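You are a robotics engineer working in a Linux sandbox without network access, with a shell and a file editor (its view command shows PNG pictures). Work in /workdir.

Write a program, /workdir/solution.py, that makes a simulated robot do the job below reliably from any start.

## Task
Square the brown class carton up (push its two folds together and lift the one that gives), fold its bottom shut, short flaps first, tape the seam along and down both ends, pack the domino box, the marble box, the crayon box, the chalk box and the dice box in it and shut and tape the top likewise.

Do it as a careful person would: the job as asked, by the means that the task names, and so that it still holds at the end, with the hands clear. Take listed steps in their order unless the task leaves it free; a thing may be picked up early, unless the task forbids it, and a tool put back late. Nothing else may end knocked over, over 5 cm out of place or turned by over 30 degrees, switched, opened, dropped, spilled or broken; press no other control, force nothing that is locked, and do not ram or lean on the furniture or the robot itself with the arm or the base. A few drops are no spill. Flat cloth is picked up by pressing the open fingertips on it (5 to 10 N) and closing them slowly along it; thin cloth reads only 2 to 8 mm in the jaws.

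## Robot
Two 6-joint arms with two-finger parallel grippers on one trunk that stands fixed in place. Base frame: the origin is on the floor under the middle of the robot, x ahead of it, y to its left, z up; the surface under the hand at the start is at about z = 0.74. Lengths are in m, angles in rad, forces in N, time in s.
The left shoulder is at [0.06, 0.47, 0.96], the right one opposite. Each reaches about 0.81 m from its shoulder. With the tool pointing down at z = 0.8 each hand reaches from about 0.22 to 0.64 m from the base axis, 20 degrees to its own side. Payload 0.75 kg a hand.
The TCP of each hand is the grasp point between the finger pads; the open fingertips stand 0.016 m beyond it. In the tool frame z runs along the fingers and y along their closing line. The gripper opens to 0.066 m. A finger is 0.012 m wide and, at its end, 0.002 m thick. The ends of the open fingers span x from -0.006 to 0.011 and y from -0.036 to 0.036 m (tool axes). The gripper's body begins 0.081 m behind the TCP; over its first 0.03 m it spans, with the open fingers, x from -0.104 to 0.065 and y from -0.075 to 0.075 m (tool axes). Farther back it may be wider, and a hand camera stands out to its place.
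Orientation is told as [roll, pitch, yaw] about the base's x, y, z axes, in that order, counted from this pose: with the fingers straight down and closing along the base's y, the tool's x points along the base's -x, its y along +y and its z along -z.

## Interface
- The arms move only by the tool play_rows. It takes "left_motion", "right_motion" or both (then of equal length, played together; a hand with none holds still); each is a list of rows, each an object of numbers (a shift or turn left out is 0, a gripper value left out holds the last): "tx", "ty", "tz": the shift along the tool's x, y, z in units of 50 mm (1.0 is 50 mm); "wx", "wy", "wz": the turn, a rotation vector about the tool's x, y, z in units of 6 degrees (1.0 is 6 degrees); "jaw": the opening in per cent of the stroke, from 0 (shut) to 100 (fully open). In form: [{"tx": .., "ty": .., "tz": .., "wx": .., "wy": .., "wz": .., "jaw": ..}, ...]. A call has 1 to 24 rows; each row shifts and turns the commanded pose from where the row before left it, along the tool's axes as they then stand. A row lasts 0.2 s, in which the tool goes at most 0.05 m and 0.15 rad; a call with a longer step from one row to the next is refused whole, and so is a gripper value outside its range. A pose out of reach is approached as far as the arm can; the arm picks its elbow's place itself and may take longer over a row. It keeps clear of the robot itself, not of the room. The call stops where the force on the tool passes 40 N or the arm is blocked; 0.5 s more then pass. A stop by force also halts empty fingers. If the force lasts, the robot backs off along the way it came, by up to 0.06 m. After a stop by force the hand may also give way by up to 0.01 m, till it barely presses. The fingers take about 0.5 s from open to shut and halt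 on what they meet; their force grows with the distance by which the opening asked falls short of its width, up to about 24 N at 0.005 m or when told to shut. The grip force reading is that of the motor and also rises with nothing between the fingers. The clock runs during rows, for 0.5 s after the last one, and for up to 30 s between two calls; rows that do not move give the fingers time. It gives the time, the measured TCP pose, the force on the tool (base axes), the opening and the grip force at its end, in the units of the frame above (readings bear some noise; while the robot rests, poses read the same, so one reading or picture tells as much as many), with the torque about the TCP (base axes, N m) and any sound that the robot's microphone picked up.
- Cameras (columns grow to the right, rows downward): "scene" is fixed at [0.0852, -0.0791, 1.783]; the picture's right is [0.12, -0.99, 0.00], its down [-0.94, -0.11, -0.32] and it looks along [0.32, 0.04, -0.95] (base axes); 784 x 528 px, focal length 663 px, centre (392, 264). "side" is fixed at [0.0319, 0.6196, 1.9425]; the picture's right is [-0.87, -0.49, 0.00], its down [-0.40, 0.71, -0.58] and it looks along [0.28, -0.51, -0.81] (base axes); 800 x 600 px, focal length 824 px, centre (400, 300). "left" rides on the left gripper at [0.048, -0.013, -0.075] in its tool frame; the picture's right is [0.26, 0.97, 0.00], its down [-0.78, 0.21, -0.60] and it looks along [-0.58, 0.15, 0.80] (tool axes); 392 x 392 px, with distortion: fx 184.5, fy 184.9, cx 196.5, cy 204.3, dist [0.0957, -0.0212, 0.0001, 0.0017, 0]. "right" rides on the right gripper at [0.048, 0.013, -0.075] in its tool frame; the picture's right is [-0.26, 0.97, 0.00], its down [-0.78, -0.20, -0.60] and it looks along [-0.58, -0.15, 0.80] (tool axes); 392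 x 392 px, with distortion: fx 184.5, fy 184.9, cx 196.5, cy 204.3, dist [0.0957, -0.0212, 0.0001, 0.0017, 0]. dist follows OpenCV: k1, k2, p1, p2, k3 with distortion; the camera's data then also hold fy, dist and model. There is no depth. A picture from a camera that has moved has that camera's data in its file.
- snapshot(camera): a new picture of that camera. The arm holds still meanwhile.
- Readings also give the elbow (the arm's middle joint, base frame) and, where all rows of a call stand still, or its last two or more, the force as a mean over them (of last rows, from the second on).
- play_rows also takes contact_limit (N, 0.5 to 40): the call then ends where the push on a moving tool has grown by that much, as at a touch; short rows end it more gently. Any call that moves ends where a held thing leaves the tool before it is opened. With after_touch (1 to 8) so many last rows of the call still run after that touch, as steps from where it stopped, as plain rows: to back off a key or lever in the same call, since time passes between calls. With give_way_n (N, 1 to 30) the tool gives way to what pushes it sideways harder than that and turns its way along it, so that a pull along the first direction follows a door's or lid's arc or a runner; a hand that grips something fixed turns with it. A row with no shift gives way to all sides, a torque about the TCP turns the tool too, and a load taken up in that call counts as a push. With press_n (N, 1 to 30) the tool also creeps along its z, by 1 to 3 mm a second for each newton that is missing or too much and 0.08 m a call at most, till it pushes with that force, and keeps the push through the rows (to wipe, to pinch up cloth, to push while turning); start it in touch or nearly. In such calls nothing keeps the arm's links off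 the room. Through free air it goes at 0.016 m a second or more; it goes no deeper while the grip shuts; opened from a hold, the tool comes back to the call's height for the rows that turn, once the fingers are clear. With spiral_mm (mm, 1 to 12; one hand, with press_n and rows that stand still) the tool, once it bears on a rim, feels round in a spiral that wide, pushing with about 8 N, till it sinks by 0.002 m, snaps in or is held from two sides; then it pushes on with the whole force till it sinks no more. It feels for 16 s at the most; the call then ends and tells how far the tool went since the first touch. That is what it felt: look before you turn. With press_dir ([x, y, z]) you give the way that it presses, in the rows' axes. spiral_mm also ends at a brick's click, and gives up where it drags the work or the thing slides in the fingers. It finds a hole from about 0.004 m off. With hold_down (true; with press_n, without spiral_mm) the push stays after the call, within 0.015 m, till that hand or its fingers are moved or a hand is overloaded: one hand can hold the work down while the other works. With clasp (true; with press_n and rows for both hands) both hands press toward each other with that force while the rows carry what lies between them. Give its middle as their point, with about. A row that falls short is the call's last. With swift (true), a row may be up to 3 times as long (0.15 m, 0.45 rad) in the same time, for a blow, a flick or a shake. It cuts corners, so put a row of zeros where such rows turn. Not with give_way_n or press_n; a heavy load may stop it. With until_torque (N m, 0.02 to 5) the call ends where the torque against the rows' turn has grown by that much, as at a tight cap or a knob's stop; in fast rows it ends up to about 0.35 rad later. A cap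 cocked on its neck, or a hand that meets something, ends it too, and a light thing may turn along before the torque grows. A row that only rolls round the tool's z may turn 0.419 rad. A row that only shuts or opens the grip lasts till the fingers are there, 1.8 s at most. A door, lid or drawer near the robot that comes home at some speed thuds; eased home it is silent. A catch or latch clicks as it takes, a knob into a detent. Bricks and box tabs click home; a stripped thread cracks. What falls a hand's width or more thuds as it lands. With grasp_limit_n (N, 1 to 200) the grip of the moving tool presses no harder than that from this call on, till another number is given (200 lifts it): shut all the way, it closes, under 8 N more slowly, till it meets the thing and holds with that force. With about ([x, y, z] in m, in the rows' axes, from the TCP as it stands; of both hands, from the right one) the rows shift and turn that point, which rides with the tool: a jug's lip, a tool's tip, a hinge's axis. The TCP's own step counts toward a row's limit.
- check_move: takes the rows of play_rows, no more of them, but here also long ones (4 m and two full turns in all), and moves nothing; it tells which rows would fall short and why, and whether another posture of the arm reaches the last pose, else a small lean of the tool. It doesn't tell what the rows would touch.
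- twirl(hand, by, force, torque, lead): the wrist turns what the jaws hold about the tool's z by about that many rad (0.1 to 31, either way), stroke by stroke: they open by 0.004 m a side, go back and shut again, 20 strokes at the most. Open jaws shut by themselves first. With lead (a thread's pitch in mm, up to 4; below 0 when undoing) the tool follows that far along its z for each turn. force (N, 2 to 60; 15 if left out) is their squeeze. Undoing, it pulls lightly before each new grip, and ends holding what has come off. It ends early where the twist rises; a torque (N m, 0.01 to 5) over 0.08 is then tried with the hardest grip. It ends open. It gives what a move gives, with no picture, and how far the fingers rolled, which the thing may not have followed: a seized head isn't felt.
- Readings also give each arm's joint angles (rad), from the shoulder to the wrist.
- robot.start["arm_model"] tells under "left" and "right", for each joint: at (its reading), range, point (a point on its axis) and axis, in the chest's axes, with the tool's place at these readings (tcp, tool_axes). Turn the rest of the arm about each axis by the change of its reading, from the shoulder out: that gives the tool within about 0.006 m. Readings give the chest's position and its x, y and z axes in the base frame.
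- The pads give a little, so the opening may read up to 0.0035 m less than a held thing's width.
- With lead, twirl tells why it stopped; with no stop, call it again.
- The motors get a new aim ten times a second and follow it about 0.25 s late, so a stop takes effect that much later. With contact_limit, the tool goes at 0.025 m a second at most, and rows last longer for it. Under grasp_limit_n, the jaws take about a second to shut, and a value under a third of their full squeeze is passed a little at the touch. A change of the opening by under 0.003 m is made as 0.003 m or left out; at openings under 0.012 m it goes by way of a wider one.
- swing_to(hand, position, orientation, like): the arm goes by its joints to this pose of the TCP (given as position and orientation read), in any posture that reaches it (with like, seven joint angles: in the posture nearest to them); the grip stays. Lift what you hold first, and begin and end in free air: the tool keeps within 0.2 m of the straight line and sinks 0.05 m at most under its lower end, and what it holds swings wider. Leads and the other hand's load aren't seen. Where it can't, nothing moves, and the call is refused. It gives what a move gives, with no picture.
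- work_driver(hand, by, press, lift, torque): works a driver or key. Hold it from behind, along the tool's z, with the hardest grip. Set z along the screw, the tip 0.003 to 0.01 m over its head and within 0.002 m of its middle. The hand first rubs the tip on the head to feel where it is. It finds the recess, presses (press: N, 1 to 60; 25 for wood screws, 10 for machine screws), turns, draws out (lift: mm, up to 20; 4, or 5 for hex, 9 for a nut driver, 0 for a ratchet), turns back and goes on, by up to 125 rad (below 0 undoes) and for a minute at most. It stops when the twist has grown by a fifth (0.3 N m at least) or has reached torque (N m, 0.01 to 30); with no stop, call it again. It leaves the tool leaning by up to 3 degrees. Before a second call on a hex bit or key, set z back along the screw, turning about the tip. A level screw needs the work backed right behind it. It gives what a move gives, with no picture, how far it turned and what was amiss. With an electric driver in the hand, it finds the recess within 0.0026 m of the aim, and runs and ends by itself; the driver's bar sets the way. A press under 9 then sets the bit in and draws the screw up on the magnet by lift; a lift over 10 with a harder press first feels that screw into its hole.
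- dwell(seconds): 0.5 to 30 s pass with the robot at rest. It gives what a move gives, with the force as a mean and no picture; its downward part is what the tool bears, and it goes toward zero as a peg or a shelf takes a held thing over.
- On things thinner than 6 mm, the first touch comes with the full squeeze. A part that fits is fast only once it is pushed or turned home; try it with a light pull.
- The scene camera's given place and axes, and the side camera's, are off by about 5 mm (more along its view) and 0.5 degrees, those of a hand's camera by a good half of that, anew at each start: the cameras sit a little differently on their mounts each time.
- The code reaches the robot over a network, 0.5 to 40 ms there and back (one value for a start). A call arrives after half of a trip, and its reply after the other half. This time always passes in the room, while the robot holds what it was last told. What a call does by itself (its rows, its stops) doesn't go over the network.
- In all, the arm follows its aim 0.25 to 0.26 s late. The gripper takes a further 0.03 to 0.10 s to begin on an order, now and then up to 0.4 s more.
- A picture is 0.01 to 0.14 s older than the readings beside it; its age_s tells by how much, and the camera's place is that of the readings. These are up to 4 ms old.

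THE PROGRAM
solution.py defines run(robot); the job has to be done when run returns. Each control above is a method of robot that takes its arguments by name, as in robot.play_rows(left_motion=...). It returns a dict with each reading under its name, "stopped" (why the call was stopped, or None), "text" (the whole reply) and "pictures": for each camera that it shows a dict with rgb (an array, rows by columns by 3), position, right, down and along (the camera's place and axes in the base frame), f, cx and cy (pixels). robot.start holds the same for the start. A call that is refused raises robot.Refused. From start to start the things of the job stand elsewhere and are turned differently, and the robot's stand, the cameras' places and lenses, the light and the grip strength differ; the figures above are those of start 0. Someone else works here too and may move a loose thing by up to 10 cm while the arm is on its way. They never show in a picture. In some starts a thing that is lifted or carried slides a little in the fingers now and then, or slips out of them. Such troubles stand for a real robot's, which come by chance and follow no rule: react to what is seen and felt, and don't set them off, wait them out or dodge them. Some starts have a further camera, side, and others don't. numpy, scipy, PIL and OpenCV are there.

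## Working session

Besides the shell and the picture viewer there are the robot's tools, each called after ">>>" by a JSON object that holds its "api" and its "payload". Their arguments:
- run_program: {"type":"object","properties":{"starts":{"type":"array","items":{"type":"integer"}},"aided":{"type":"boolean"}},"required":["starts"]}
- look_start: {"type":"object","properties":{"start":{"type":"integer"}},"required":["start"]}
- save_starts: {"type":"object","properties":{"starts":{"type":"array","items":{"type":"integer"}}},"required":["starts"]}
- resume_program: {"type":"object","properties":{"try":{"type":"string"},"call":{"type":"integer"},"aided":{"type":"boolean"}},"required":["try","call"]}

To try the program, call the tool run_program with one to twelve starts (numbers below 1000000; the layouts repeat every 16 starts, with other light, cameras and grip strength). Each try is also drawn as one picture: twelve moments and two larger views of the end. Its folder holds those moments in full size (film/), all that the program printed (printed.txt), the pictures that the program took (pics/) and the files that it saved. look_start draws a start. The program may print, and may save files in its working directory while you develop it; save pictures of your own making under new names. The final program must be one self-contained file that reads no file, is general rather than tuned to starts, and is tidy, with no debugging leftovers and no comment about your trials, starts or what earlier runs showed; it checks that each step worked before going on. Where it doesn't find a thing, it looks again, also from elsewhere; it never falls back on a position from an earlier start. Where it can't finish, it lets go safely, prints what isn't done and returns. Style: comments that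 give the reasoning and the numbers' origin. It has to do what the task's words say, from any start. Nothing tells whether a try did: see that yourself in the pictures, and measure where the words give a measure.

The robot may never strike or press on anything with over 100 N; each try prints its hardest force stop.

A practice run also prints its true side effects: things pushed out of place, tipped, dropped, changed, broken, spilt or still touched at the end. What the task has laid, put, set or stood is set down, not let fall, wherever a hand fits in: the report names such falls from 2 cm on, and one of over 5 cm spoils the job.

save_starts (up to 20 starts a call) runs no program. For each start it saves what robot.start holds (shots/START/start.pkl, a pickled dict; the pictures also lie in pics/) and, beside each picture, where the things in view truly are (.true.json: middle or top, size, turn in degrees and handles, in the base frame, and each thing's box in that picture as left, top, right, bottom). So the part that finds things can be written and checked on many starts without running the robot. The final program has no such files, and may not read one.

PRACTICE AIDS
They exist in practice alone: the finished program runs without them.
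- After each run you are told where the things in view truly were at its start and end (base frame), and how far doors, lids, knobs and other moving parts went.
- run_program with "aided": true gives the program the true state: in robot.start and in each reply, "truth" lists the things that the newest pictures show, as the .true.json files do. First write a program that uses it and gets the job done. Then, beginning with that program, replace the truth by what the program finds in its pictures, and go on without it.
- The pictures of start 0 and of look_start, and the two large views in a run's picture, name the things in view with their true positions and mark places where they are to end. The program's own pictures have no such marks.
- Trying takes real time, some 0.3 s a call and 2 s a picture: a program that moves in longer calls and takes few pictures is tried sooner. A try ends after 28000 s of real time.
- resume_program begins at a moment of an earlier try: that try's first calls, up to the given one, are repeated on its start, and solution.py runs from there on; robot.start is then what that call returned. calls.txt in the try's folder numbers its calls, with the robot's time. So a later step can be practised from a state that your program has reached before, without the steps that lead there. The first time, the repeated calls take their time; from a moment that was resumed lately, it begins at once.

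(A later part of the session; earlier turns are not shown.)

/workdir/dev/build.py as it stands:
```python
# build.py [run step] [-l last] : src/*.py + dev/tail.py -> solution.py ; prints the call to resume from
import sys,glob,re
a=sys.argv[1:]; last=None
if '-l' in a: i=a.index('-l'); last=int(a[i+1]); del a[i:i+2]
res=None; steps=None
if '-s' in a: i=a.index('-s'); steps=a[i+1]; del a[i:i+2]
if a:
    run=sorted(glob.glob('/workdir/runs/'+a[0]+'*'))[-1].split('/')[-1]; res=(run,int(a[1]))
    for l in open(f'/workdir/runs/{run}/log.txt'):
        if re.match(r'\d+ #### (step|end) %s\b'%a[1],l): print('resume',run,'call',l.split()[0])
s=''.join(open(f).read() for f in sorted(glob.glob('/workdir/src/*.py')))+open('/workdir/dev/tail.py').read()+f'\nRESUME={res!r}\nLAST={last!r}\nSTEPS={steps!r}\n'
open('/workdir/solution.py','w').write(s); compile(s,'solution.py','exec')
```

```bash
cd /workdir; python3 dev/build.py; sed -n 280,530p src/40_job.py
```

```text
            yield self.clearance(carton.footprint()) + 0.008
            for pose in (folder_pose(carton, 58), straddle_pose(carton), anchor_pose(carton), anchor_pose(carton, 90, 0.052, -0.05),
                         end_pusher_pose(carton, 'left', 115)):
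                yield reach('left', [pose])
            for pose in end_pusher_pose(carton, 'right', -15), span_pose(carton, 0.06):
                yield reach('right', [pose])
            for face, along in (END, -0.035), (TOP, 0.13):
                yield reach('right', [holding(gun_pose(carton, face.place(along, 0, 0.03), face.tilt))])
        return least_of(rooms(), floor)

    def bench(self, rim):
        """The place at which the carton is shut and taped: both hands and the gun have to reach it."""
        best = roomiest(Carton(np.array([0.375, -0.165, 0]), -42, rim).nearby(0.04, 10), self.room_to_shut, 'shut the carton', enough=0.03)
        self.note('bench', best, self.room_to_shut(best))
        return best

    def keep_at_bench(self, needed):
        """The light carton wanders as it is worked on, and is brought back when that leaves too little room."""
        goal = replace(self.bench(self.carton.rim), corner=self.carton.corner, flaps=self.carton.flaps)
        goal.yaw = near_angle(goal.yaw, self.carton.yaw)
        needed = min(needed, self.room_to_shut(goal) - 0.008)
        self.note('room', self.room_to_shut(self.carton), needed)
        if max(self.carton.flaps[side] for side in SIDES) > 25:
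            self.slide(goal, lambda carton: self.room_to_shut(carton) > needed)
        for _ in range(2):
            if self.room_to_shut(self.carton) > needed:
                return
            self.fetch()
            self.take_hold()
            self.haul(goal, lift=0.01)
            self.arms.settle(*HANDS, rounds=2, free=Z, limit=0.025)
            self.leave(goal, *HANDS)

    def shear(self, corner):
        """Hold the standing carton at this corner angle for a while."""
        start = self.carton
        goal = roomiest(replace(start, corner=corner).nearby(), lambda goal, floor: least_of(
            (self.room_to_hold(start.toward(goal, part), floor) for part in (1, 0.6)), floor), 'pull the carton square')
        self.note('shear', self.room_to_hold(start), goal, self.room_to_hold(goal))
        self.haul(goal, pieces=3)
        self.arms.settle(*HANDS, rounds=2, limit=0.025)
        self.check('sheared')
        self.arms.wait(30)
        self.haul(replace(self.carton, corner=90), pieces=3)

    def true_up(self):
        """The creases spring back to a slant, at which the push on the short flaps would flatten the carton. Pulled
        as far past square and kept there, they settle near square. The long flaps are then spread."""
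        past = 47
        for attempt in range(5):
            slant = 90 - self.carton.corner
            if abs(slant) < 6 and max(self.carton.flaps[side] for side in SIDES) < -6:
                return
            self.fetch()
            self.take_hold()
            if abs(slant) >= 6:
                # A crease keeps about three quarters of any further bend.
                past = min(past + slant / 0.75, 60) if attempt and slant > 0 else past
                self.shear(90 + (past if slant > 0 else -35))
            self.haul(replace(self.bench(self.carton.rim), flaps=self.carton.flaps), lift=0.012)
            self.spread_and_leave()
        raise Snag('the carton does not stay square')

    # -------------------------------------------------------- shutting
    def fold_short_flaps(self):
        """Both at once, so that the two pushes cancel and the light carton stays where it is."""
        self.keep_at_bench(0.004)
        arms, carton = self.arms, self.carton

        def poses(angle):
            return {end: end_pusher_pose(carton, end, angle) for end in ENDS}

        self.arrive(poses(min(carton.flaps[end] for end in ENDS) - 15), dict.fromkeys(HANDS, 50))
        # Card keeps more of a sharper bend, but the boxes leave room for only 20 degrees past level.
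        for angles in np.array_split(np.linspace(-5, 110 if carton.rim == RIM_ON_BOTTOM else 115, 13), 5):
            arms.track(poses, angles)
            if max(arms.force(hand)[2] for hand in HANDS) > 18:
                raise Snag('a short flap does not give')
        arms.settle(*HANDS, rounds=2)
        self.check('short in')
        arms.wait(30)
        arms.track(poses, (100, 80, 60, 45))
        self.withdraw(*HANDS)
        self.park()
        self.carton = self.eyes.carton(replace(carton, flaps={**carton.flaps, 'left': 68, 'right': 68}))
        self.expect(ENDS, 45)

    def expect(self, walls, angle):
        for wall in walls:
            if self.carton.flaps[wall] < angle:
                raise Snag(f'the {wall} flap is not down')

    def crease_far_flap(self):
        """A long flap jams on short flaps that have sprung up, so the right hand holds those down until the far flap
        is over them. That flap is creased in the left hand's grip, since a push would only shove the carton along."""
        arms, carton = self.arms, self.carton
        self.arrive({'right': span_pose(carton, 0.05)}, {'right': 100}, back=0.03)
        arms.go('right', span_pose(carton, -0.008), step=0.012)
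        arms.settle('right', rounds=2)
        self.arrive({'left': folder_pose(carton, carton.flaps['far'])}, {'left': 100})
        self.pinch('left')

        def folder(angle):
            return {'left': folder_pose(carton, angle)}

        arms.track(folder, np.linspace(carton.flaps['far'], 58, 10)[1:], pieces=3, limit=0.025)
        self.check('far in')
        arms.wait(4)
        arms.track(folder, (48, 38), limit=0.025)
        arms.let_go({'left': 70})
        self.withdraw('left', by=0.07)

    def fold_far_flap(self):
        self.keep_at_bench(0.018)
        arms, carton = self.arms, self.carton
        creased = carton.flaps['far'] > 30
        if not creased:
            self.crease_far_flap()

        def pusher(angle):
            return {'left': anchor_pose(carton, angle, 0.052, -0.05)}

        self.arrive(pusher(15), {'left': 0}, back=0.02)
        arms.track(pusher, range(22, 60, 6), pieces=2)
        if not creased:
            self.withdraw('right', by=0.12)
        arms.track(pusher, (70, 80, 90), pieces=2, free=Z)
        arms.press('left', 13)
        arms.settle('left', rounds=2, free=Z)
        self.park('right')
        self.carton = self.eyes.carton(replace(carton, flaps={**carton.flaps, 'left': 90, 'right': 90, 'far': 90}))
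        self.expect(['far'], 75)

    def fold_near_flap(self):
        """The left hand holds the carton down meanwhile, and then takes over both flaps."""
        arms, carton = self.arms, self.carton

        def pusher(angle):
            return {'right': side_pusher_pose(carton, angle)}

        first = carton.flaps['near'] - 15
        self.arrive(pusher(first), {'right': 100})
        arms.track(pusher, np.linspace(first, 68, 10)[1:], pieces=4)
        arms.track(pusher, (78, 88), pieces=2, free=Z)
        arms.press('right', 7)
        self.unload('left')
        self.straddle()
        self.withdraw('right', by=0.1)
        self.park('right')
        self.carton = self.eyes.carton(replace(carton, flaps=dict.fromkeys(carton.flaps, 90.0)))
        self.expect(SIDES, 75)

    def shut(self):
        """Fold whatever is not down yet, the short flaps first. The left hand stays on the long flaps."""
        if min(self.carton.flaps[side] for side in SIDES) > 75:
            self.keep_at_bench(0.012)
            self.straddle()
            return
        if self.carton.flaps['far'] <= 30 and min(self.carton.flaps[end] for end in ENDS) < 45:
            self.true_up()
            self.fold_short_flaps()
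        self.fold_far_flap()
        self.fold_near_flap()

    def straddle(self):
        pose = straddle_pose(self.carton)
        self.arrive({'left': shifted(pose, 0.015 * Z)}, {'left': 100}, back=0.02)
        self.arms.go('left', pose, step=0.006)
        self.arms.press('left', 13)
        self.arms.settle('left', rounds=2, free=Z)

    # -------------------------------------------------------- taping
    def way_to_gun(self):
        """Poses from high above the gun down to its handle. If the gun points straight away from the shoulder, the
        wrist would be stretched out and rolled to its stop: the hand then comes in on a curve and grips a little askew."""
        def path(option):
            skew, side = option
            keys = [shifted(holding(replace(self.gun, yaw=self.gun.yaw + side * (skew + swing)).pose()), height * Z)
                    for swing, height in ((35, 0.26), (25, 0.11), (0, 0.04), (0, 0))]
            return [between(a, b, part) for a, b in zip(keys, keys[1:-1]) for part in np.arange(4) / 4] + keys[-2:]

        return path(roomiest(itertools.product((0, 4, 8, 12), (-1, 1)), lambda option, floor: reach('right', path(option)),
                             'take the gun', enough=0.015))

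    def take_gun(self):
        arms = self.arms
        arms.travel({'right': self.way_to_gun()[0]}, {'right': 90})
        self.find_gun([self.eyes.view('right')])
        path = self.way_to_gun()
        arms.travel({'right': path[0]})
        arms.follow({'right': path[1:-2]})
        arms.correct('right')
        arms.go('right', path[-2])
        arms.settle('right')
        gun, seen = self.gun, self.find_gun([self.eyes.view('right')])
        if np.linalg.norm(seen.handle - gun.handle) > 0.02:
            raise Snag('the gun has been moved')
        path = self.way_to_gun()
        arms.go('right', path[-1], step=0.015)
        arms.settle('right', rounds=1)
        arms.grip({'right': 0})
        if not 0.017 < arms.width('right') < 0.028:
            raise Snag('the handle of the gun is not in the fingers')
        self.load = 'right', self.put_gun_back
        arms.follow({'right': path[-2::-1]}, step=0.025)

    def find_gun(self, views=()):
        self.gun = views and self.eyes.gun_in(views, self.gun) or self.eyes.gun()
        self.things.update(self.gun.blocks())
        return self.gun

    def put_gun_back(self):
        arms, path = self.arms, self.way_to_gun()
        arms.travel({'right': path[0]}, step=0.035)
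        arms.follow({'right': path[1:-3]})
        arms.correct('right')
        arms.follow({'right': path[-3:-1]})
        arms.settle('right', rounds=3)
        arms.go('right', shifted(path[-1], -0.004 * Z), step=0.01)
        arms.let_go({'right': 90})
        self.load = None
        arms.follow({'right': path[-2::-1]})

    def tape_half(self):
        """From the middle along the seam and down the right end, while the left hand holds the carton and its flaps."""
        self.shut()
        self.take_gun()
        taper = Taper(self.arms, self.carton)
        taper.find_seam(0.02)
        self.note('seam', taper.side, taper.level)
        taper.draw(-0.015)
        taper.fly((0.165, 0.03, 72), (0.165, -0.02, 88))
        taper.end()
        taper.fly((0.155, 0.015, 85), (0.135, 0.05, 72), (0.1, 0.1, 66))
        self.put_gun_back()
        self.unload('left')
        self.withdraw('left', by=0.08)
        self.park()
        self.carton = self.eyes.carton(self.carton)
        self.expect(SIDES, 75)

    def turn_round(self):
        """The gun would twist in the fingers if it pushed on the left end, so the carton is turned half round instead."""
        goal = self.bench(self.carton.rim)
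        self.slide(replace(goal, yaw=goal.yaw + 180, flaps=self.carton.flaps), lambda carton: self.room_to_shut(half_turned(carton)) > 0.012)
        self.carton = half_turned(self.carton)

    # -------------------------------------------------------- carrying between the hands
    def plan_clasps(self, path, edge, options):
        """The best holds for the left hand on this edge and the right hand on the opposite one, and the room they leave."""
        def room(clasp):
```

>>> {"api": "run_program", "payload": {"starts": [12,1,2,3,0,5], "aided": true}}

```text
start 12: the program ran to its end; ended at 1185 s after 844 calls; force stops 0; side effects: none; picture: runs/096_start12/film.png
truly, at the start (base frame, m): domino box middle [0.512, 0.089, 0.767], turned 15.0 degrees; brown class carton inside top [0.352, -0.153, 0.828], turned -101.0 degrees; marble box middle [0.389, 0.036, 0.768], turned 8.0 degrees; crayon box middle [0.355, 0.203, 0.763], turned 10.0 degrees; chalk box middle [0.492, 0.187, 0.762], turned 17.0 degrees; dice box middle [0.375, 0.119, 0.765], turned 14.0 degrees; brown class carton left wall middle [0.402, -0.128, 0.749], turned to 2.0 degrees (shut 90.0, open 0.0); brown class carton left bottom flap middle [0.314, -0.11, 0.749], turned to 0.0 degrees (shut 90.0, open 0.0); brown class carton front bottom flap middle [0.304, -0.144, 0.742], turned to 0.0 degrees (shut 90.0, open 0.0); brown class carton left top flap middle [0.491, -0.145, 0.749], turned to 0.0 degrees (shut 90.0, open 0.0); brown class carton back wall middle [0.363, -0.329, 0.752], turned to 178.0 degrees (shut 90.0, open 0.0); brown class carton front top flap middle [0.488, -0.18, 0.742], turned to 0.0 degrees (shut 90.0, open 0.0); brown class carton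 back bottom flap middle [0.27, -0.31, 0.752], turned to 0.0 degrees (shut 90.0, open 0.0); brown class carton back top flap middle [0.455, -0.347, 0.752], turned to 0.0 degrees (shut 90.0, open 0.0); brown class carton right wall middle [0.356, -0.363, 0.745], turned to 2.0 degrees (shut 90.0, open 0.0); brown class carton right bottom flap middle [0.267, -0.346, 0.745], turned to -0.0 degrees (shut 90.0, open 0.0)
truly, at the end (base frame, m): brown class carton middle [0.454, -0.205, 0.876], turned 58.0 degrees; domino box middle [0.512, 0.089, 0.767], turned 15.0 degrees; brown class carton inside top [0.381, -0.159, 0.921], turned 58.0 degrees; marble box middle [0.389, 0.041, 0.768], turned 7.0 degrees; crayon box middle [0.355, 0.203, 0.763], turned 10.0 degrees; chalk box middle [0.492, 0.187, 0.762], turned 17.0 degrees; dice box middle [0.375, 0.119, 0.765], turned 14.0 degrees; brown class carton left wall middle [0.316, -0.262, 0.876], turned to 89.6 degrees (shut 90.0, open 0.0)
truly, parts that move: brown class carton left wall turns from 90 (shut) to 0 (open) degrees: 2 at the start, 2 to 135 on the way, 89.6 at the end; brown class carton left bottom flap turns from 90 (shut) to 0 (open) degrees: 0 at the start, -4.2 to 127.7 on the way, 90 at the end; brown class carton front bottom flap turns from 90 (shut) to 0 (open) degrees: 0 at the start, -26.6 to 90.3 on the way, 90.2 at the end; brown class carton left top flap turns from 90 (shut) to 0 (open) degrees: 0 at the start, -0.3 to 0 on the way, -0.2 at the end; brown class carton back wall turns from 90 (shut) to 0 (open) degrees: 178 at the start, 45 to 178 on the way, 90.4 at the end; brown class carton front top flap turns from 90 (shut) to 0 (open) degrees: 0 at the start, -3.1 to 4.4 on the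 way, 0.9 at the end; brown class carton back bottom flap turns from 90 (shut) to 0 (open) degrees: 0 at the start, -27.3 to 90.3 on the way, 90.2 at the end; brown class carton back top flap turns from 90 (shut) to 0 (open) degrees: 0 at the start, -2.7 to 17.4 on the way, 4.5 at the end
Trying to shut the bottom and tape one half of it: stopped in row 4 (right hand): the arm was blocked; the commanded pose is now the measured one.
failed 7 ValueError('matmul: Input operand 1 does not have enough dimensions (has 0, gufunc core with signature (n?,k),(k,m?)->(n?,m?) requires 1)')

start 1: the program ran to its end; ended at 673 s after 396 calls; force stops 0; side effects: none; picture: runs/096_start1/film.png
truly, at the start (base frame, m): brown class carton middle [0.468, -0.177, 0.742], turned -106.0 degrees; domino box middle [0.64, 0.069, 0.767], turned -27.0 degrees; brown class carton inside top [0.426, -0.165, 0.828], turned -106.0 degrees; marble box middle [0.512, 0.112, 0.768], turned -34.0 degrees; crayon box middle [0.599, 0.259, 0.763], turned -32.0 degrees; chalk box middle [0.69, 0.156, 0.762], turned -25.0 degrees; dice box middle [0.558, 0.183, 0.765], turned -28.0 degrees; brown class carton back bottom flap middle [0.331, -0.315, 0.752], turned to 0.0 degrees (shut 90.0, open 0.0); brown class carton front bottom flap middle [0.378, -0.152, 0.742], turned to 0.0 degrees (shut 90.0, open 0.0); brown class carton left bottom flap middle [0.392, -0.119, 0.749], turned to 0.0 degrees (shut 90.0, open 0.0); brown class carton back wall middle [0.422, -0.341, 0.752], turned to 178.0 degrees (shut 90.0, open 0.0); brown class carton right bottom flap middle [0.325, -0.35, 0.745], turned to -0.0 degrees (shut 90.0, open 0.0); brown class carton left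 wall middle [0.478, -0.144, 0.749], turned to 2.0 degrees (shut 90.0, open 0.0); brown class carton back top flap middle [0.512, -0.367, 0.752], turned to 0.0 degrees (shut 90.0, open 0.0); brown class carton front top flap middle [0.559, -0.203, 0.742], turned to 0.0 degrees (shut 90.0, open 0.0); brown class carton left top flap middle [0.565, -0.169, 0.749], turned to 0.0 degrees (shut 90.0, open 0.0)
truly, at the end (base frame, m): brown class carton middle [0.438, -0.225, 0.876], turned 49.0 degrees; domino box middle [0.64, 0.069, 0.767], turned -27.0 degrees; brown class carton inside top [0.373, -0.168, 0.921], turned 49.0 degrees; marble box middle [0.512, 0.113, 0.768], turned -34.0 degrees; crayon box middle [0.599, 0.259, 0.763], turned -32.0 degrees; chalk box middle [0.69, 0.156, 0.762], turned -25.0 degrees; dice box middle [0.558, 0.183, 0.765], turned -28.0 degrees; brown class carton left wall middle [0.292, -0.26, 0.876], turned to 90.4 degrees (shut 90.0, open 0.0)
truly, parts that move: brown class carton back bottom flap turns from 90 (shut) to 0 (open) degrees: 0 at the start, -28.5 to 90.3 on the way, 90.2 at the end; brown class carton front bottom flap turns from 90 (shut) to 0 (open) degrees: 0 at the start, -28.3 to 90.3 on the way, 90.2 at the end; brown class carton left bottom flap turns from 90 (shut) to 0 (open) degrees: 0 at the start, -7.3 to 127.1 on the way, 90 at the end; brown class carton back wall turns from 90 (shut) to 0 (open) degrees: 178 at the start, 45 to 178 on the way, 89.6 at the end; brown class carton right bottom flap turns from 90 (shut) to 0 (open) degrees: -0 at the start, -0.9 to 119 on the way, 90 at the end; brown class carton left wall turns from 90 (shut) to 0 (open) degrees: 2 at the start, 2 to 135 on the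 way, 90.4 at the end; brown class carton back top flap turns from 90 (shut) to 0 (open) degrees: 0 at the start, -2.4 to 17.5 on the way, 4.3 at the end; brown class carton front top flap turns from 90 (shut) to 0 (open) degrees: 0 at the start, -3.7 to 3.5 on the way, 0.4 at the end
failed 5 ValueError('matmul: Input operand 1 does not have enough dimensions (has 0, gufunc core with signature (n?,k),(k,m?)->(n?,m?) requires 1)')

start 2: the program ran to its end; ended at 1183 s after 923 calls; force stops 0; side effects: none; picture: runs/096_start2/film.png
truly, at the start (base frame, m): domino box middle [0.423, 0.085, 0.767], turned -89.0 degrees; brown class carton inside top [0.354, -0.165, 0.828], turned -92.0 degrees; marble box middle [0.402, 0.218, 0.768], turned -96.0 degrees; crayon box middle [0.572, 0.209, 0.763], turned -94.0 degrees; chalk box middle [0.523, 0.081, 0.762], turned -87.0 degrees; dice box middle [0.486, 0.21, 0.765], turned -90.0 degrees; brown class carton left wall middle [0.399, -0.131, 0.749], turned to 2.0 degrees (shut 90.0, open 0.0); brown class carton front bottom flap middle [0.304, -0.163, 0.742], turned to 0.0 degrees (shut 90.0, open 0.0); brown class carton left bottom flap middle [0.309, -0.128, 0.749], turned to 0.0 degrees (shut 90.0, open 0.0); brown class carton back wall middle [0.392, -0.336, 0.752], turned to 178.0 degrees (shut 90.0, open 0.0); brown class carton back bottom flap middle [0.298, -0.333, 0.752], turned to 0.0 degrees (shut 90.0, open 0.0); brown class carton left top flap middle [0.489, -0.134, 0.749], turned to 0.0 degrees (shut 90.0, open 0.0); brown class carton front top flap middle [0.492, -0.17, 0.742], turned to 0.0 degrees (shut 90.0, open 0.0); brown class carton right wall middle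 [0.391, -0.371, 0.745], turned to 2.0 degrees (shut 90.0, open 0.0); brown class carton back top flap middle [0.486, -0.339, 0.752], turned to 0.0 degrees (shut 90.0, open 0.0); brown class carton right bottom flap middle [0.301, -0.368, 0.745], turned to -0.0 degrees (shut 90.0, open 0.0)
truly, at the end (base frame, m): brown class carton middle [0.313, -0.22, 0.876], turned -46.0 degrees; domino box middle [0.424, 0.084, 0.767], turned -89.0 degrees; brown class carton inside top [0.376, -0.16, 0.921], turned -46.0 degrees; marble box middle [0.402, 0.218, 0.768], turned -96.0 degrees; crayon box middle [0.572, 0.21, 0.763], turned -94.0 degrees; chalk box middle [0.523, 0.081, 0.762], turned -87.0 degrees; dice box middle [0.486, 0.211, 0.765], turned -90.0 degrees
truly, parts that move: brown class carton left wall turns from 90 (shut) to 0 (open) degrees: 2 at the start, 2 to 135 on the way, 90 at the end; brown class carton front bottom flap turns from 90 (shut) to 0 (open) degrees: 0 at the start, -25.5 to 90.3 on the way, 90.3 at the end; brown class carton left bottom flap turns from 90 (shut) to 0 (open) degrees: 0 at the start, -2.1 to 125.2 on the way, 90 at the end; brown class carton back wall turns from 90 (shut) to 0 (open) degrees: 178 at the start, 45 to 178 on the way, 90 at the end; brown class carton back bottom flap turns from 90 (shut) to 0 (open) degrees: 0 at the start, -27.7 to 90.3 on the way, 90.3 at the end; brown class carton left top flap turns from 90 (shut) to 0 (open) degrees: 0 at the start, -0.4 to 0.1 on the way, 0 at the end; brown class carton front top flap turns from 90 (shut) to 0 (open) degrees: 0 at the start, -1.6 to 2.8 on the way, -0.3 at the end; brown class carton right wall turns from 90 (shut) to 0 (open) degrees: 2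 at the start, 2 to 135 on the way, 90 at the end
Trying to shut the bottom and tape one half of it: the left hand has no flap in its fingers.
Trying to shut the bottom and tape one half of it: the tape does not take on the seam.
Trying to shut the bottom and tape one half of it: the tape does not take on the end.
Trying to shut the bottom and tape one half of it: the tape does not take on the end.
failed 4 Snag('the tape does not take on the end')

start 3: the program ran to its end; ended at 684 s after 409 calls; force stops 0; side effects: none; picture: runs/096_start3/film.png
truly, at the start (base frame, m): brown class carton middle [0.429, -0.06, 0.742], turned -119.0 degrees; domino box middle [0.53, 0.341, 0.767], turned 161.0 degrees; brown class carton inside top [0.39, -0.038, 0.828], turned -119.0 degrees; marble box middle [0.662, 0.316, 0.768], turned 154.0 degrees; crayon box middle [0.597, 0.159, 0.763], turned 156.0 degrees; chalk box middle [0.493, 0.248, 0.762], turned 163.0 degrees; dice box middle [0.627, 0.239, 0.765], turned 160.0 degrees; brown class carton back bottom flap middle [0.263, -0.162, 0.752], turned to 0.0 degrees (shut 90.0, open 0.0); brown class carton front bottom flap middle [0.347, -0.014, 0.742], turned to 0.0 degrees (shut 90.0, open 0.0); brown class carton left bottom flap middle [0.367, 0.014, 0.749], turned to 0.0 degrees (shut 90.0, open 0.0); brown class carton back wall middle [0.345, -0.208, 0.752], turned to 178.0 degrees (shut 90.0, open 0.0); brown class carton left wall middle [0.446, -0.03, 0.749], turned to 2.0 degrees (shut 90.0, open 0.0); brown class carton back top flap middle [0.427, -0.254, 0.752], turned to 0.0 degrees (shut 90.0, open 0.0); brown class carton front top flap middle [0.51, -0.106, 0.742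], turned to 0.0 degrees (shut 90.0, open 0.0); brown class carton left top flap middle [0.524, -0.074, 0.749], turned to 0.0 degrees (shut 90.0, open 0.0)
truly, at the end (base frame, m): brown class carton middle [0.396, -0.417, 0.86], turned -30.0 degrees; domino box middle [0.53, 0.341, 0.767], turned 161.0 degrees; marble box middle [0.662, 0.316, 0.768], turned 154.0 degrees; crayon box middle [0.597, 0.159, 0.763], turned 156.0 degrees; chalk box middle [0.493, 0.248, 0.762], turned 163.0 degrees; dice box middle [0.627, 0.239, 0.765], turned 160.0 degrees; brown class carton back bottom flap middle [0.441, -0.334, 1.013], turned to 23.7 degrees (shut 90.0, open 0.0); brown class carton back wall middle [0.47, -0.283, 0.942], turned to 89.4 degrees (shut 90.0, open 0.0); brown class carton left bottom flap middle [0.353, -0.332, 0.945], turned to 85.4 degrees (shut 90.0, open 0.0); brown class carton left wall middle [0.327, -0.29, 0.901], turned to 90.6 degrees (shut 90.0, open 0.0); brown class carton back top flap middle [0.492, -0.244, 0.86], turned to -1.3 degrees (shut 90.0, open 0.0); brown class carton front bottom flap middle [0.388, -0.432, 0.947], turned to 38.8 degrees (shut 90.0, open 0.0); brown class carton left top flap middle [0.348, -0.253, 0.822], turned to -0.7 degrees (shut 90.0, open 0.0); blue tape gun middle [0.486, -0.325, 0.817], turned 45.0 degrees; brown class carton front top flap middle [0.419, -0.378, 0.778], turned to 1.6 degrees (shut 90.0, open 0.0)
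truly, parts that move: brown class carton back bottom flap turns from 90 (shut) to 0 (open) degrees: 0 at the start, -27.4 to 56.4 on the way, 23.7 at the end; brown class carton front bottom flap turns from 90 (shut) to 0 (open) degrees: 0 at the start, -26.1 to 90.3 on the way, 38.8 at the end; brown class carton left bottom flap turns from 90 (shut) to 0 (open) degrees: 0 at the start, -9.8 to 125.4 on the way, 85.4 at the end; brown class carton back wall turns from 90 (shut) to 0 (open) degrees: 178 at the start, 45 to 178 on the way, 89.4 at the end; brown class carton left wall turns from 90 (shut) to 0 (open) degrees: 2 at the start, 2 to 135 on the way, 90.6 at the end; brown class carton back top flap turns from 90 (shut) to 0 (open) degrees: 0 at the start, -13.2 to 5.7 on the way, -1.3 at the end; brown class carton front top flap turns from 90 (shut) to 0 (open) degrees: 0 at the start, -1.2 to 10.1 on the way, 1.6 at the end; brown class carton left top flap turns from 90 (shut) to 0 (open) degrees: 0 at the start, -0.9 to 0.1 on the way, -0.7 at the end
Trying to square the carton up: the carton has not opened.
Trying to shut the bottom and tape one half of it: the roller does not meet the carton.
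While coming away: stopped in row 3 (right hand): the arm was blocked (hand on something outside); the commanded pose is now the measured one.
failed 4 Snag('the right arm fell short of its pose')

start 0: the program ran to its end; ended at 973 s after 616 calls; force stops 0; side effects: none; picture: runs/096_start0/film.png
truly, at the start (base frame, m): brown class carton middle [0.387, -0.092, 0.742], turned -76.0 degrees; domino box middle [0.543, 0.148, 0.767], turned 0.0 degrees; brown class carton inside top [0.344, -0.103, 0.828], turned -76.0 degrees; marble box middle [0.41, 0.13, 0.768], turned -7.0 degrees; crayon box middle [0.422, 0.299, 0.763], turned -5.0 degrees; chalk box middle [0.549, 0.248, 0.762], turned 2.0 degrees; dice box middle [0.419, 0.213, 0.765], turned -1.0 degrees; brown class carton left bottom flap middle [0.292, -0.079, 0.749], turned to 0.0 degrees (shut 90.0, open 0.0); brown class carton front bottom flap middle [0.296, -0.114, 0.742], turned to 0.0 degrees (shut 90.0, open 0.0); brown class carton left wall middle [0.379, -0.058, 0.749], turned to 2.0 degrees (shut 90.0, open 0.0); goods board middle [0.485, 0.211, 0.744], turned -93.0 degrees; brown class carton back bottom flap middle [0.337, -0.279, 0.752], turned to 0.0 degrees (shut 90.0, open 0.0); brown class carton back wall middle [0.428, -0.257, 0.752], turned to 178.0 degrees (shut 90.0, open 0.0); brown class carton left top flap middle [0.466, -0.036, 0.749], turned to 0.0 degrees (shut 90.0, open 0.0); brown class carton front top flap middle [0.479, -0.07, 0.742], turned to 0.0 degrees (shut 90.0, open 0.0); brown class carton back top flap middle [0.519, -0.234, 0.752], turned to 0.0 degrees (shut 90.0, open 0.0)
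truly, at the end (base frame, m): brown class carton middle [0.453, -0.203, 0.876], turned 58.0 degrees; domino box middle [0.543, 0.148, 0.767], turned 0.0 degrees; brown class carton inside top [0.38, -0.157, 0.921], turned 58.0 degrees; marble box middle [0.413, 0.139, 0.768], turned 5.0 degrees; crayon box middle [0.422, 0.299, 0.763], turned -5.0 degrees; chalk box middle [0.549, 0.248, 0.762], turned 2.0 degrees; dice box middle [0.419, 0.213, 0.765], turned -1.0 degrees; blue tape gun middle [0.455, -0.548, 0.769], turned 11.0 degrees; brown class carton left wall middle [0.314, -0.263, 0.876], turned to 91.8 degrees (shut 90.0, open 0.0)
truly, parts that move: brown class carton left bottom flap turns from 90 (shut) to 0 (open) degrees: 0 at the start, -7.3 to 126 on the way, 90 at the end; brown class carton front bottom flap turns from 90 (shut) to 0 (open) degrees: 0 at the start, -27.6 to 90.3 on the way, 90.2 at the end; brown class carton left wall turns from 90 (shut) to 0 (open) degrees: 2 at the start, 2 to 135 on the way, 91.8 at the end; brown class carton back bottom flap turns from 90 (shut) to 0 (open) degrees: 0 at the start, -28.4 to 90.3 on the way, 90.2 at the end; brown class carton back wall turns from 90 (shut) to 0 (open) degrees: 178 at the start, 45 to 178 on the way, 88.2 at the end; brown class carton left top flap turns from 90 (shut) to 0 (open) degrees: 0 at the start, -0.8 to 0.1 on the way, -0.4 at the end; brown class carton front top flap turns from 90 (shut) to 0 (open) degrees: 0 at the start, -1.8 to 5 on the way, -0.3 at the end; brown class carton back top flap turns from 90 (shut) to 0 (open) degrees: 0 at the start, -2.8 to 17.4 on the way, 5.9 at the end
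failed 7 ValueError('matmul: Input operand 1 does not have enough dimensions (has 0, gufunc core with signature (n?,k),(k,m?)->(n?,m?) requires 1)')

start 5: the program ran to its end; ended at 255 s after 162 calls; force stops 3, the hardest at 40 N; side effects: none; picture: runs/096_start5/film.png
truly, at the start (base frame, m): brown class carton middle [0.368, -0.253, 0.742], turned -68.0 degrees; domino box middle [0.436, 0.147, 0.767], turned -155.0 degrees; brown class carton inside top [0.327, -0.27, 0.828], turned -68.0 degrees; marble box middle [0.549, 0.22, 0.768], turned -162.0 degrees; crayon box middle [0.61, 0.061, 0.763], turned -160.0 degrees; chalk box middle [0.473, 0.054, 0.762], turned -153.0 degrees; dice box middle [0.576, 0.14, 0.765], turned -156.0 degrees; brown class carton left wall middle [0.355, -0.221, 0.749], turned to 2.0 degrees (shut 90.0, open 0.0); brown class carton left bottom flap middle [0.272, -0.255, 0.749], turned to 0.0 degrees (shut 90.0, open 0.0); brown class carton left top flap middle [0.438, -0.187, 0.749], turned to 0.0 degrees (shut 90.0, open 0.0); brown class carton front bottom flap middle [0.281, -0.289, 0.742], turned to 0.0 degrees (shut 90.0, open 0.0); brown class carton front top flap middle [0.455, -0.218, 0.742], turned to 0.0 degrees (shut 90.0, open 0.0); brown class carton back wall middle [0.432, -0.411, 0.752], turned to 178.0 degrees (shut 90.0, open 0.0); brown class carton back bottom flap middle [0.345, -0.446, 0.752], turned to 0.0 degrees (shut 90.0, open 0.0); brown class carton back top flap middle [0.519, -0.375, 0.752], turned to 0.0 degrees (shut 90.0, open 0.0)
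truly, at the end (base frame, m): brown class carton middle [0.429, -0.105, 0.76], turned -99.0 degrees; domino box middle [0.437, 0.147, 0.767], turned -155.0 degrees; brown class carton inside top [0.383, -0.111, 0.845], turned -99.0 degrees; marble box middle [0.55, 0.22, 0.768], turned -162.0 degrees; crayon box middle [0.611, 0.061, 0.763], turned -160.0 degrees; chalk box middle [0.49, 0.05, 0.762], turned -150.0 degrees; dice box middle [0.577, 0.141, 0.765], turned -156.0 degrees
truly, parts that move: brown class carton left wall turns from 90 (shut) to 0 (open) degrees: 2 at the start, 2 to 69.6 on the way, 17.5 at the end; brown class carton left bottom flap turns from 90 (shut) to 0 (open) degrees: 0 at the start, 0 to 0.4 on the way, 0.4 at the end; brown class carton left top flap turns from 90 (shut) to 0 (open) degrees: 0 at the start, 0 to 0.4 on the way, 0.4 at the end; brown class carton front bottom flap turns from 90 (shut) to 0 (open) degrees: 0 at the start, 0 to 0.3 on the way, 0.3 at the end; brown class carton front top flap turns from 90 (shut) to 0 (open) degrees: 0 at the start, 0 to 0.7 on the way, 0.4 at the end; brown class carton back wall turns from 90 (shut) to 0 (open) degrees: 178 at the start, 110.4 to 178 on the way, 162.5 at the end; brown class carton back bottom flap turns from 90 (shut) to 0 (open) degrees: 0 at the start, 0 to 0.3 on the way, 0.3 at the end; brown class carton back top flap turns from 90 (shut) to 0 (open) degrees: 0 at the start, 0 to 0 on the way, 0 at the end
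Trying to square the carton up: stopped in row 2 (left hand): the arm was blocked (hand on something outside); the commanded pose is now the measured one.
Trying to square the carton up: stopped in row 1 (left hand): the force on the tool passed its limit at 40 N (the readings are from after the stop); the commanded pose is now the measured one.
Trying to square the carton up: stopped in row 1 (left hand): the force on the tool passed its limit at 40 N (the readings are from after the stop); the commanded pose is now the measured one.
Trying to square the carton up: stopped in row 2 (left hand): the force on the tool passed its limit at 40 N (the readings are from after the stop); the commanded pose is now the measured one.
failed 1 Snag('stopped in row 2 (left hand): the force on the tool passed its limit at 40 N (the readings are from after the stop); the commanded pose is now the measured one')
```

```bash
cd /workdir; ls runs | tail -7; for s in 12 1; do echo "--- $s"; grep -v -E " push |    ~|carry" runs/096_start$s/log.txt | cut -c1-200 | tail -110; done
```

```text
094_start3
096_start0
096_start1
096_start12
096_start2
096_start3
096_start5
--- 12
601   !! heard: rip
601    top 0.062 [0.062 0.011 0.016] ['rip'] False [-0.1  1.4  8.5]
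602    top 0.072 [0.072 0.009 0.016] [] False [-1.3  0.3  6.6]
603   !! heard: rip
603    top 0.080 [0.08  0.009 0.017] ['rip'] False [-3.5 -0.9  6.8]
604    top 0.089 [0.089 0.01  0.017] [] False [-3.  -0.8  7.9]
605   !! heard: rip
605    top 0.097 [0.097 0.009 0.015] ['rip'] False [-1.8 -1.7  6.2]
606    top 0.108 [0.108 0.009 0.016] [] False [-1.7  0.6  6.9]
607    top 0.115 [0.115 0.01  0.017] [] False [-2.5 -0.3  6.1]
608    top 0.131 [0.131 0.002 0.005] [] True [ 0.3 -1.7 -3.4]
610   !! heard: snap
620    bite 0.016 0.024 [ 0.119  0.017 -0.01 ] [] [ 7.878  4.312 -2.1  ] 0.223
621    bite 0.016 0.027 [ 0.117  0.017 -0.01 ] [] [ 7.458  4.376 -2.5  ] 0.226
622   !! heard: rip
622    bite 0.016 0.030 [ 0.117  0.016 -0.011] ['rip'] [ 7.78   2.253 -2.   ] 0.223
626    down [ 0.115  0.014 -0.019] 0
627   !! heard: rip
627    down [ 0.115  0.013 -0.028] 1
628    down [ 0.115  0.012 -0.035] 0
629    end -0.035 [ 0.115  0.012 -0.035] 0 False [ 5.928  0.889 -6.2  ] 0.226
630    end -0.029 [ 0.113  0.013 -0.029] 0 False [ 4.508  0.961 -5.8  ] 0.229
631    end -0.025 [ 0.113  0.014 -0.025] 0 False [ 4.699 -0.141 -6.7  ] 0.229
632   !! heard: rip
632    end -0.023 [ 0.112  0.013 -0.023] 1 False [ 4.919 -0.102 -5.2  ] 0.229
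633    end -0.018 [ 0.112  0.014 -0.018] 1 False [ 4.703  0.359 -6.4  ] 0.229
634    end -0.012 [ 0.112  0.014 -0.012] 1 False [ 4.508  0.961 -6.3  ] 0.229
635    end -0.006 [ 0.112  0.015 -0.006] 1 False [ 4.055 -0.615 -5.9  ] 0.229
636   !! heard: rip
636    end -0.000 [ 0.112  0.015 -0.   ] 2 False [ 2.245 -1.699 -5.8  ] 0.229
637    end 0.006 [0.112 0.016 0.006] 2 False [ 3.144 -1.907 -6.   ] 0.229
638    end 0.007 [0.112 0.015 0.007] 2 False [ 4.008 -1.395 -6.9  ] 0.229
639   !! heard: rip
639    end 0.017 [0.11  0.018 0.017] 3 False [ 2.89  -1.225 -3.5  ] 0.229
643   !! heard: snap
655 fit C(0.387,-0.168 y-37.4 c90 L90 R90 N90 F90) 0.966 0.035
655 #### step 5 turn the carton round t=928
655 bench C(0.385,-0.175 y-42.0 c90 L0 R0 N0 F0) 0.030
655 stroke 0.014 K([-1.  1.] p62 g20 c-1) K([ 1. -1.] p78 g20 c-1) C(0.385,-0.155 y50.3 c90 L90 R90 N90 F90)
675 fit C(0.387,-0.159 y50.2 c90 L90 R90 N90 F90) 0.986 0.014
675 stroke 0.014 K([1. 1.] p62 g20 c-1) K([-1. -1.] p70 g20 c-1) C(0.385,-0.175 y138.0 c90 L90 R90 N90 F90)
694 fit C(0.385,-0.171 y132.8 c90 L90 R90 N90 F90) 0.995 0.019
694 #### step 6 tape the other half of the bottom t=996
694 bench C(0.385,-0.175 y-42.0 c90 L0 R0 N0 F0) 0.030
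694 room 0.017 0.012
708 gun [ 0.418 -0.571 -3.75 ] 0.798
712 gun [ 0.42  -0.572 -4.125] 0.938
724   !! heard: rip
725    dab 0.012 0 [0.019 0.001 0.015] True
731   !! heard: rip
731    dab 0.060 -1 [ 0.067 -0.009  0.015] True
736   !! heard: snap, rip
737    dab 0.012 1 [0.018 0.011 0.015] True
742    dab 0.060 -2 [ 0.066 -0.019  0.014] False
747   !! heard: rip
748    dab 0.060 2 [0.065 0.018 0.014] True
754    dab 0.012 3 [0.017 0.026 0.016] False
755 seam 0.004 0.003
759   !! heard: snap, rip
761    top 0.000 [0.    0.003 0.014] ['snap', 'rip'] False [-0.5  2.3 10.1]
762   !! heard: rip
762    top 0.009 [0.009 0.003 0.014] ['rip'] False [-0.5  2.5  9.6]
763    top 0.018 [0.018 0.004 0.015] [] False [-0.3  2.5  8. ]
764   !! heard: rip
764    top 0.027 [0.027 0.004 0.015] ['rip'] False [-0.4  2.7  8.8]
765    top 0.037 [0.037 0.004 0.014] [] False [0.4 2.  7.3]
766   !! heard: rip
766    top 0.046 [0.046 0.005 0.015] ['rip'] False [-0.3  2.   9.3]
767    top 0.054 [0.054 0.004 0.014] [] False [0.  2.5 9.2]
768   !! heard: rip
768    top 0.064 [0.064 0.003 0.014] ['rip'] False [-0.5  1.9  8.3]
769    top 0.073 [0.073 0.004 0.014] [] False [0.7 2.9 8.5]
770   !! heard: rip
770    top 0.082 [0.082 0.003 0.014] ['rip'] False [-0.1  2.7  8.6]
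771    top 0.090 [0.09  0.004 0.015] [] False [0.5 2.9 8.9]
772    top 0.100 [0.1   0.003 0.014] [] False [-0.4  2.   8.4]
773   !! heard: rip
773    top 0.109 [0.109 0.004 0.014] ['rip'] False [1.2 3.1 8.7]
774    top 0.117 [0.117 0.002 0.014] [] False [-0.8  2.1  8.5]
775    top 0.131 [ 0.131 -0.006  0.006] [] True [ 0.   0.  -2.5]
778   !! heard: snap
786    bite 0.004 0.024 [ 0.122  0.007 -0.013] [] [ 5.27   2.755 -3.7  ] 0.223
787    bite 0.004 0.027 [ 0.12   0.009 -0.012] [] [ 5.971  2.924 -4.   ] 0.223
788    bite 0.004 0.030 [ 0.118  0.008 -0.014] [] [ 7.164  3.183 -2.8  ] 0.226
789   !! heard: rip
793    down [ 0.115  0.005 -0.021] 0
794   !! heard: rip
794    down [ 0.115  0.005 -0.028] 1
795    down [ 0.115  0.004 -0.034] 0
796    end -0.034 [ 0.115  0.004 -0.034] 0 False [ 6.631  0.544 -6.1  ] 0.226
797    end -0.031 [ 0.114  0.004 -0.031] 0 False [ 5.862  0.301 -6.6  ] 0.229
798    end -0.028 [ 0.114  0.003 -0.028] 0 False [ 4.663  0.183 -5.8  ] 0.229
799   !! heard: rip
799    end -0.024 [ 0.114  0.004 -0.024] 1 False [ 4.85   0.827 -7.   ] 0.229
800    end -0.021 [ 0.113  0.004 -0.021] 1 False [ 5.41   0.991 -6.6  ] 0.229
801    end -0.016 [ 0.112  0.005 -0.016] 1 False [ 4.85   0.827 -5.7  ] 0.229
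802    end -0.013 [ 0.112  0.005 -0.013] 1 False [ 4.782  0.754 -6.3  ] 0.229
803   !! heard: rip
803    end -0.007 [ 0.111  0.006 -0.007] 2 False [ 4.307  0.24  -5.9  ] 0.229
804    end -0.002 [ 0.111  0.006 -0.002] 2 False [ 3.234  0.552 -5.9  ] 0.229
805    end 0.000 [0.111 0.005 0.   ] 2 False [ 4.929  0.618 -6.3  ] 0.229
806    end 0.005 [0.112 0.006 0.005] 2 False [ 4.561 -0.812 -5.3  ] 0.229
807    end 0.011 [0.11  0.006 0.011] 2 False [ 4.533 -0.105 -5.   ] 0.229
808   !! heard: rip
808    end 0.019 [0.103 0.008 0.019] 3 True [ 3.736  0.359 -3.5  ] 0.226
810   !! heard: snap
824 fit C(0.383,-0.170 y-47.9 c90 L90 R90 N90 F90) 0.993 0.023
824 #### step 7 turn the carton over t=1150
824 stroke 0.018 K([-1. -1.] p62 g20 c-1) K([1. 1.] p70 g20 c-1) C(0.385,-0.165 y-120.0 c90 L90 R90 N90 F90)
844 fit C(0.390,-0.163 y-121.8 c90 L90 R90 N90 F90) 0.978 0.024
--- 1
38 blank [   0.47    -0.175 -106.25 ] 0.996
38 box domino [  0.642   0.075 152.5  ] 0.093
38 box marble [  0.513   0.112 136.5  ] 0.110
38 box crayon [  0.601   0.264 148.5  ] 0.417
38 box chalk [  0.692   0.16  154.   ] 0.300
38 box dice [  0.56    0.187 152.   ] 0.300
48 box domino [  0.638   0.07  154.   ] 0.201
48 box marble [  0.513   0.117 148.   ] 0.271
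48 box crayon [  0.6     0.264 148.5  ] 0.524
48 box chalk [  0.692   0.16  157.   ] 0.416
48 box dice [  0.558   0.187 152.   ] 0.420
48 board [ 0.617  0.156 59.625] 0.921
49 gun [ 0.474 -0.601 18.   ] 0.876
49 #### step 1 square the carton up t=114
49 blank [   0.47    -0.175 -106.25 ] 0.996
49 blank [   0.47    -0.175 -106.25 ] 0.996
49 slide B(0.470,-0.175 y-106.2 c0) B(0.440,-0.130 y-85.0 c0) -0.031 0.025
58 pressed 0.018 [-1.3 -2.4 12.2]
64 blank [  0.447  -0.135 -92.   ] 0.995
64 slide B(0.447,-0.135 y-92.0 c0) B(0.440,-0.130 y-85.0 c0) 0.020 0.025
75 down [0.437 0.005 0.76 ] [-1.   1.9  5.9] [ 0.435 -0.452  0.762] [-1.5 -1.   8.1]
118 fit B(0.467,-0.103 y-89.0 c46) 0.987 0.009
118 #### step 2 stand the carton up t=215
118 fit B(0.467,-0.103 y-89.0 c48) 0.989 0.009
118 stand (10 30 C(0.400,-0.190 y-55.0 c58 L0 R0 N0 F0)) 0.022
137 fit C(0.405,-0.187 y-55.9 c56 L3 R-3 N-2 F-2) 0.944 0.020
137 #### step 3 pull the carton square t=246
137 fetch C(0.400,-0.140 y-45.0 c56 L3 R-3 N-2 F-2) 0.034
151 fit C(0.403,-0.150 y-45.6 c49 L3 R-3 N-3 F-2) 0.932 0.020
155 shear 0.016 C(0.403,-0.150 y-45.6 c137 L3 R-3 N-3 F-2) 0.068
161 == sheared t=285 C(0.400,-0.149 y-42.7 c135 L-7 R-0 N-3 F-2) l miss [0 1 3] F [ 5 -7 -1] w 0.0025 r miss [ 1 -5 -1] F [-9  5 10] w 0.0024
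165 bench C(0.375,-0.165 y-42.0 c90 L0 R0 N0 F0) 0.034
170 == spread t=327 C(0.372,-0.167 y-42.3 c92 L-2 R-1 N-28 F-28) l miss [6 4 1] F [ 1 -4 -1] w 0.0027 r miss [ 0 -1 -2] F [2 2 2] w 0.0027
178 fit C(0.376,-0.161 y-41.6 c90 L3 R-5 N-16 F-8) 0.965 0.027
178 #### step 4 shut the bottom and tape one half of it t=340
178 bench C(0.375,-0.165 y-42.0 c90 L0 R0 N0 F0) 0.034
178 room 0.036 0.004
190 == short in t=358 C(0.375,-0.164 y-42.5 c91 L127 R119 N-11 F-11) l miss [7 1 3] F [1 2 2] w 0.0330 r miss [ 4 -2  7] F [-2  2  2] w 0.0331
196 fit C(0.377,-0.162 y-43.0 c90 L79 R73 N-16 F-8) 0.985 0.025
196 bench C(0.375,-0.165 y-42.0 c90 L0 R0 N0 F0) 0.034
196 room 0.036 0.018
216 == far in t=429 C(0.379,-0.170 y-42.2 c90 L104 R97 N-11 F58) l miss [-4 -1 -4] F [2 1 4] w 0.0025 r miss [0 2 4] F [-1  1  2] w 0.0658
236 fit C(0.378,-0.174 y-40.8 c90 L90 R90 N-16 F90) 0.863 0.027
236       truth C(0.376,-0.176 y-41.3 c91 L90 R90 N-11 F90) err [1. 2.] 0.6
260 fit C(0.391,-0.161 y-37.9 c90 L90 R90 N90 F90) 0.911 0.049
260       truth C(0.394,-0.158 y-39.3 c91 L90 R90 N90 F90) err [-3. -3.] 1.4
262 gun [ 0.475 -0.596 17.625] 0.756
266 gun [ 0.476 -0.596 17.625] 0.881
280    dab 0.012 0 [ 0.02  -0.002  0.011] False
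286    dab 0.012 -1 [ 0.018 -0.006  0.011] False
292   !! heard: rip
292    dab 0.012 1 [0.016 0.011 0.011] True
296   !! heard: rip
297    dab 0.060 2 [0.061 0.011 0.012] True
303   !! heard: rip
303    dab 0.012 3 [0.018 0.028 0.012] True
307   !! heard: rip
308    dab 0.060 4 [0.062 0.027 0.011] True
315    dab 0.012 5 [0.018 0.046 0.011] False
316 seam 0.021 -0.002
320   !! heard: snap, rip
322    top -0.002 [-0.002  0.02   0.011] ['snap', 'rip'] False [-0.7  2.4  7.4]
323   !! heard: rip
323    top 0.007 [0.007 0.02  0.011] ['rip'] False [-0.2  2.5  7.9]
324    top 0.017 [0.017 0.019 0.011] [] False [-0.1  1.1  8.4]
325   !! heard: rip
325    top 0.026 [0.026 0.02  0.012] ['rip'] False [-0.5  1.6  6.8]
326    top 0.035 [0.035 0.021 0.012] [] False [0.3 2.7 8.7]
327   !! heard: rip
327    top 0.043 [0.043 0.021 0.012] ['rip'] False [-0.4  1.7  7.8]
328    top 0.054 [0.054 0.018 0.011] [] False [-0.5  0.5  8.6]
329   !! heard: rip
329    top 0.062 [0.062 0.018 0.011] ['rip'] False [-1.5  0.7  8.8]
330    top 0.071 [0.071 0.018 0.011] [] False [-0.8  0.3  6.7]
331   !! heard: rip
331    top 0.080 [0.08  0.017 0.011] ['rip'] False [-1.6  0.4  6.7]
332    top 0.090 [0.09  0.017 0.011] [] False [-1.8  0.   6.6]
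333    top 0.097 [0.097 0.017 0.011] [] False [-2.3  0.4  6.8]
334   !! heard: rip
334    top 0.105 [0.105 0.017 0.011] ['rip'] False [-3.2  0.   6.4]
335    top 0.130 [0.13  0.007 0.002] [] True [ 1.1 -1.7 -1.6]
337   !! heard: snap
344    bite 0.021 0.024 [ 0.128  0.023 -0.012] [] [ 8.788  4.175 -2.5  ] 0.217
345    bite 0.021 0.027 [ 0.126  0.023 -0.014] [] [ 8.139  4.683 -3.   ] 0.219
346   !! heard: rip
346    bite 0.021 0.030 [ 0.125  0.022 -0.014] ['rip'] [ 8.534  3.85  -2.   ] 0.219
350    down [ 0.121  0.02  -0.022] 0
351    down [ 0.121  0.019 -0.028] 0
352   !! heard: rip
352    down [ 0.121  0.018 -0.037] 1
353    end -0.036 [ 0.12   0.019 -0.036] 0 False [ 4.482 -0.061 -5.4  ] 0.221
354    end -0.032 [ 0.119  0.019 -0.032] 0 False [ 4.227 -0.386 -6.2  ] 0.221
355   !! heard: rip
355    end -0.027 [ 0.119  0.019 -0.027] 1 False [ 4.192 -0.667 -6.4  ] 0.221
356    end -0.025 [ 0.118  0.018 -0.025] 1 False [ 3.903 -0.132 -4.9  ] 0.221
357    end -0.021 [ 0.118  0.018 -0.021] 1 False [ 4.833  0.465 -6.6  ] 0.221
358    end -0.015 [ 0.118  0.019 -0.015] 1 False [ 3.368 -0.421 -6.6  ] 0.221
359    end -0.009 [ 0.118  0.019 -0.009] 1 False [ 3.061 -2.307 -5.8  ] 0.221
360   !! heard: rip
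360    end -0.003 [ 0.118  0.019 -0.003] 2 False [ 2.903 -2.429 -6.   ] 0.221
361    end 0.001 [0.118 0.019 0.001] 2 False [ 3.254 -1.903 -6.2  ] 0.221
362    end 0.006 [0.118 0.019 0.006] 2 False [ 2.71  -1.693 -6.7  ] 0.221
363   !! heard: rip
363    end 0.016 [0.114 0.022 0.016] 3 False [ 1.842 -2.368 -2.1  ] 0.222
367   !! heard: snap
379 fit C(0.389,-0.157 y-38.4 c90 L90 R90 N90 F90) 0.969 0.027
379 #### step 5 turn the carton round t=641
379 bench C(0.375,-0.165 y-42.0 c90 L0 R0 N0 F0) 0.034
379 stroke 0.010 K([-1.  1.] p62 g20 c-1) K([ 1. -1.] p78 g20 c-1) C(0.375,-0.165 y49.8 c90 L90 R90 N90 F90)
396 fit C(0.374,-0.168 y49.1 c90 L90 R90 N90 F90) 0.993 0.019
```

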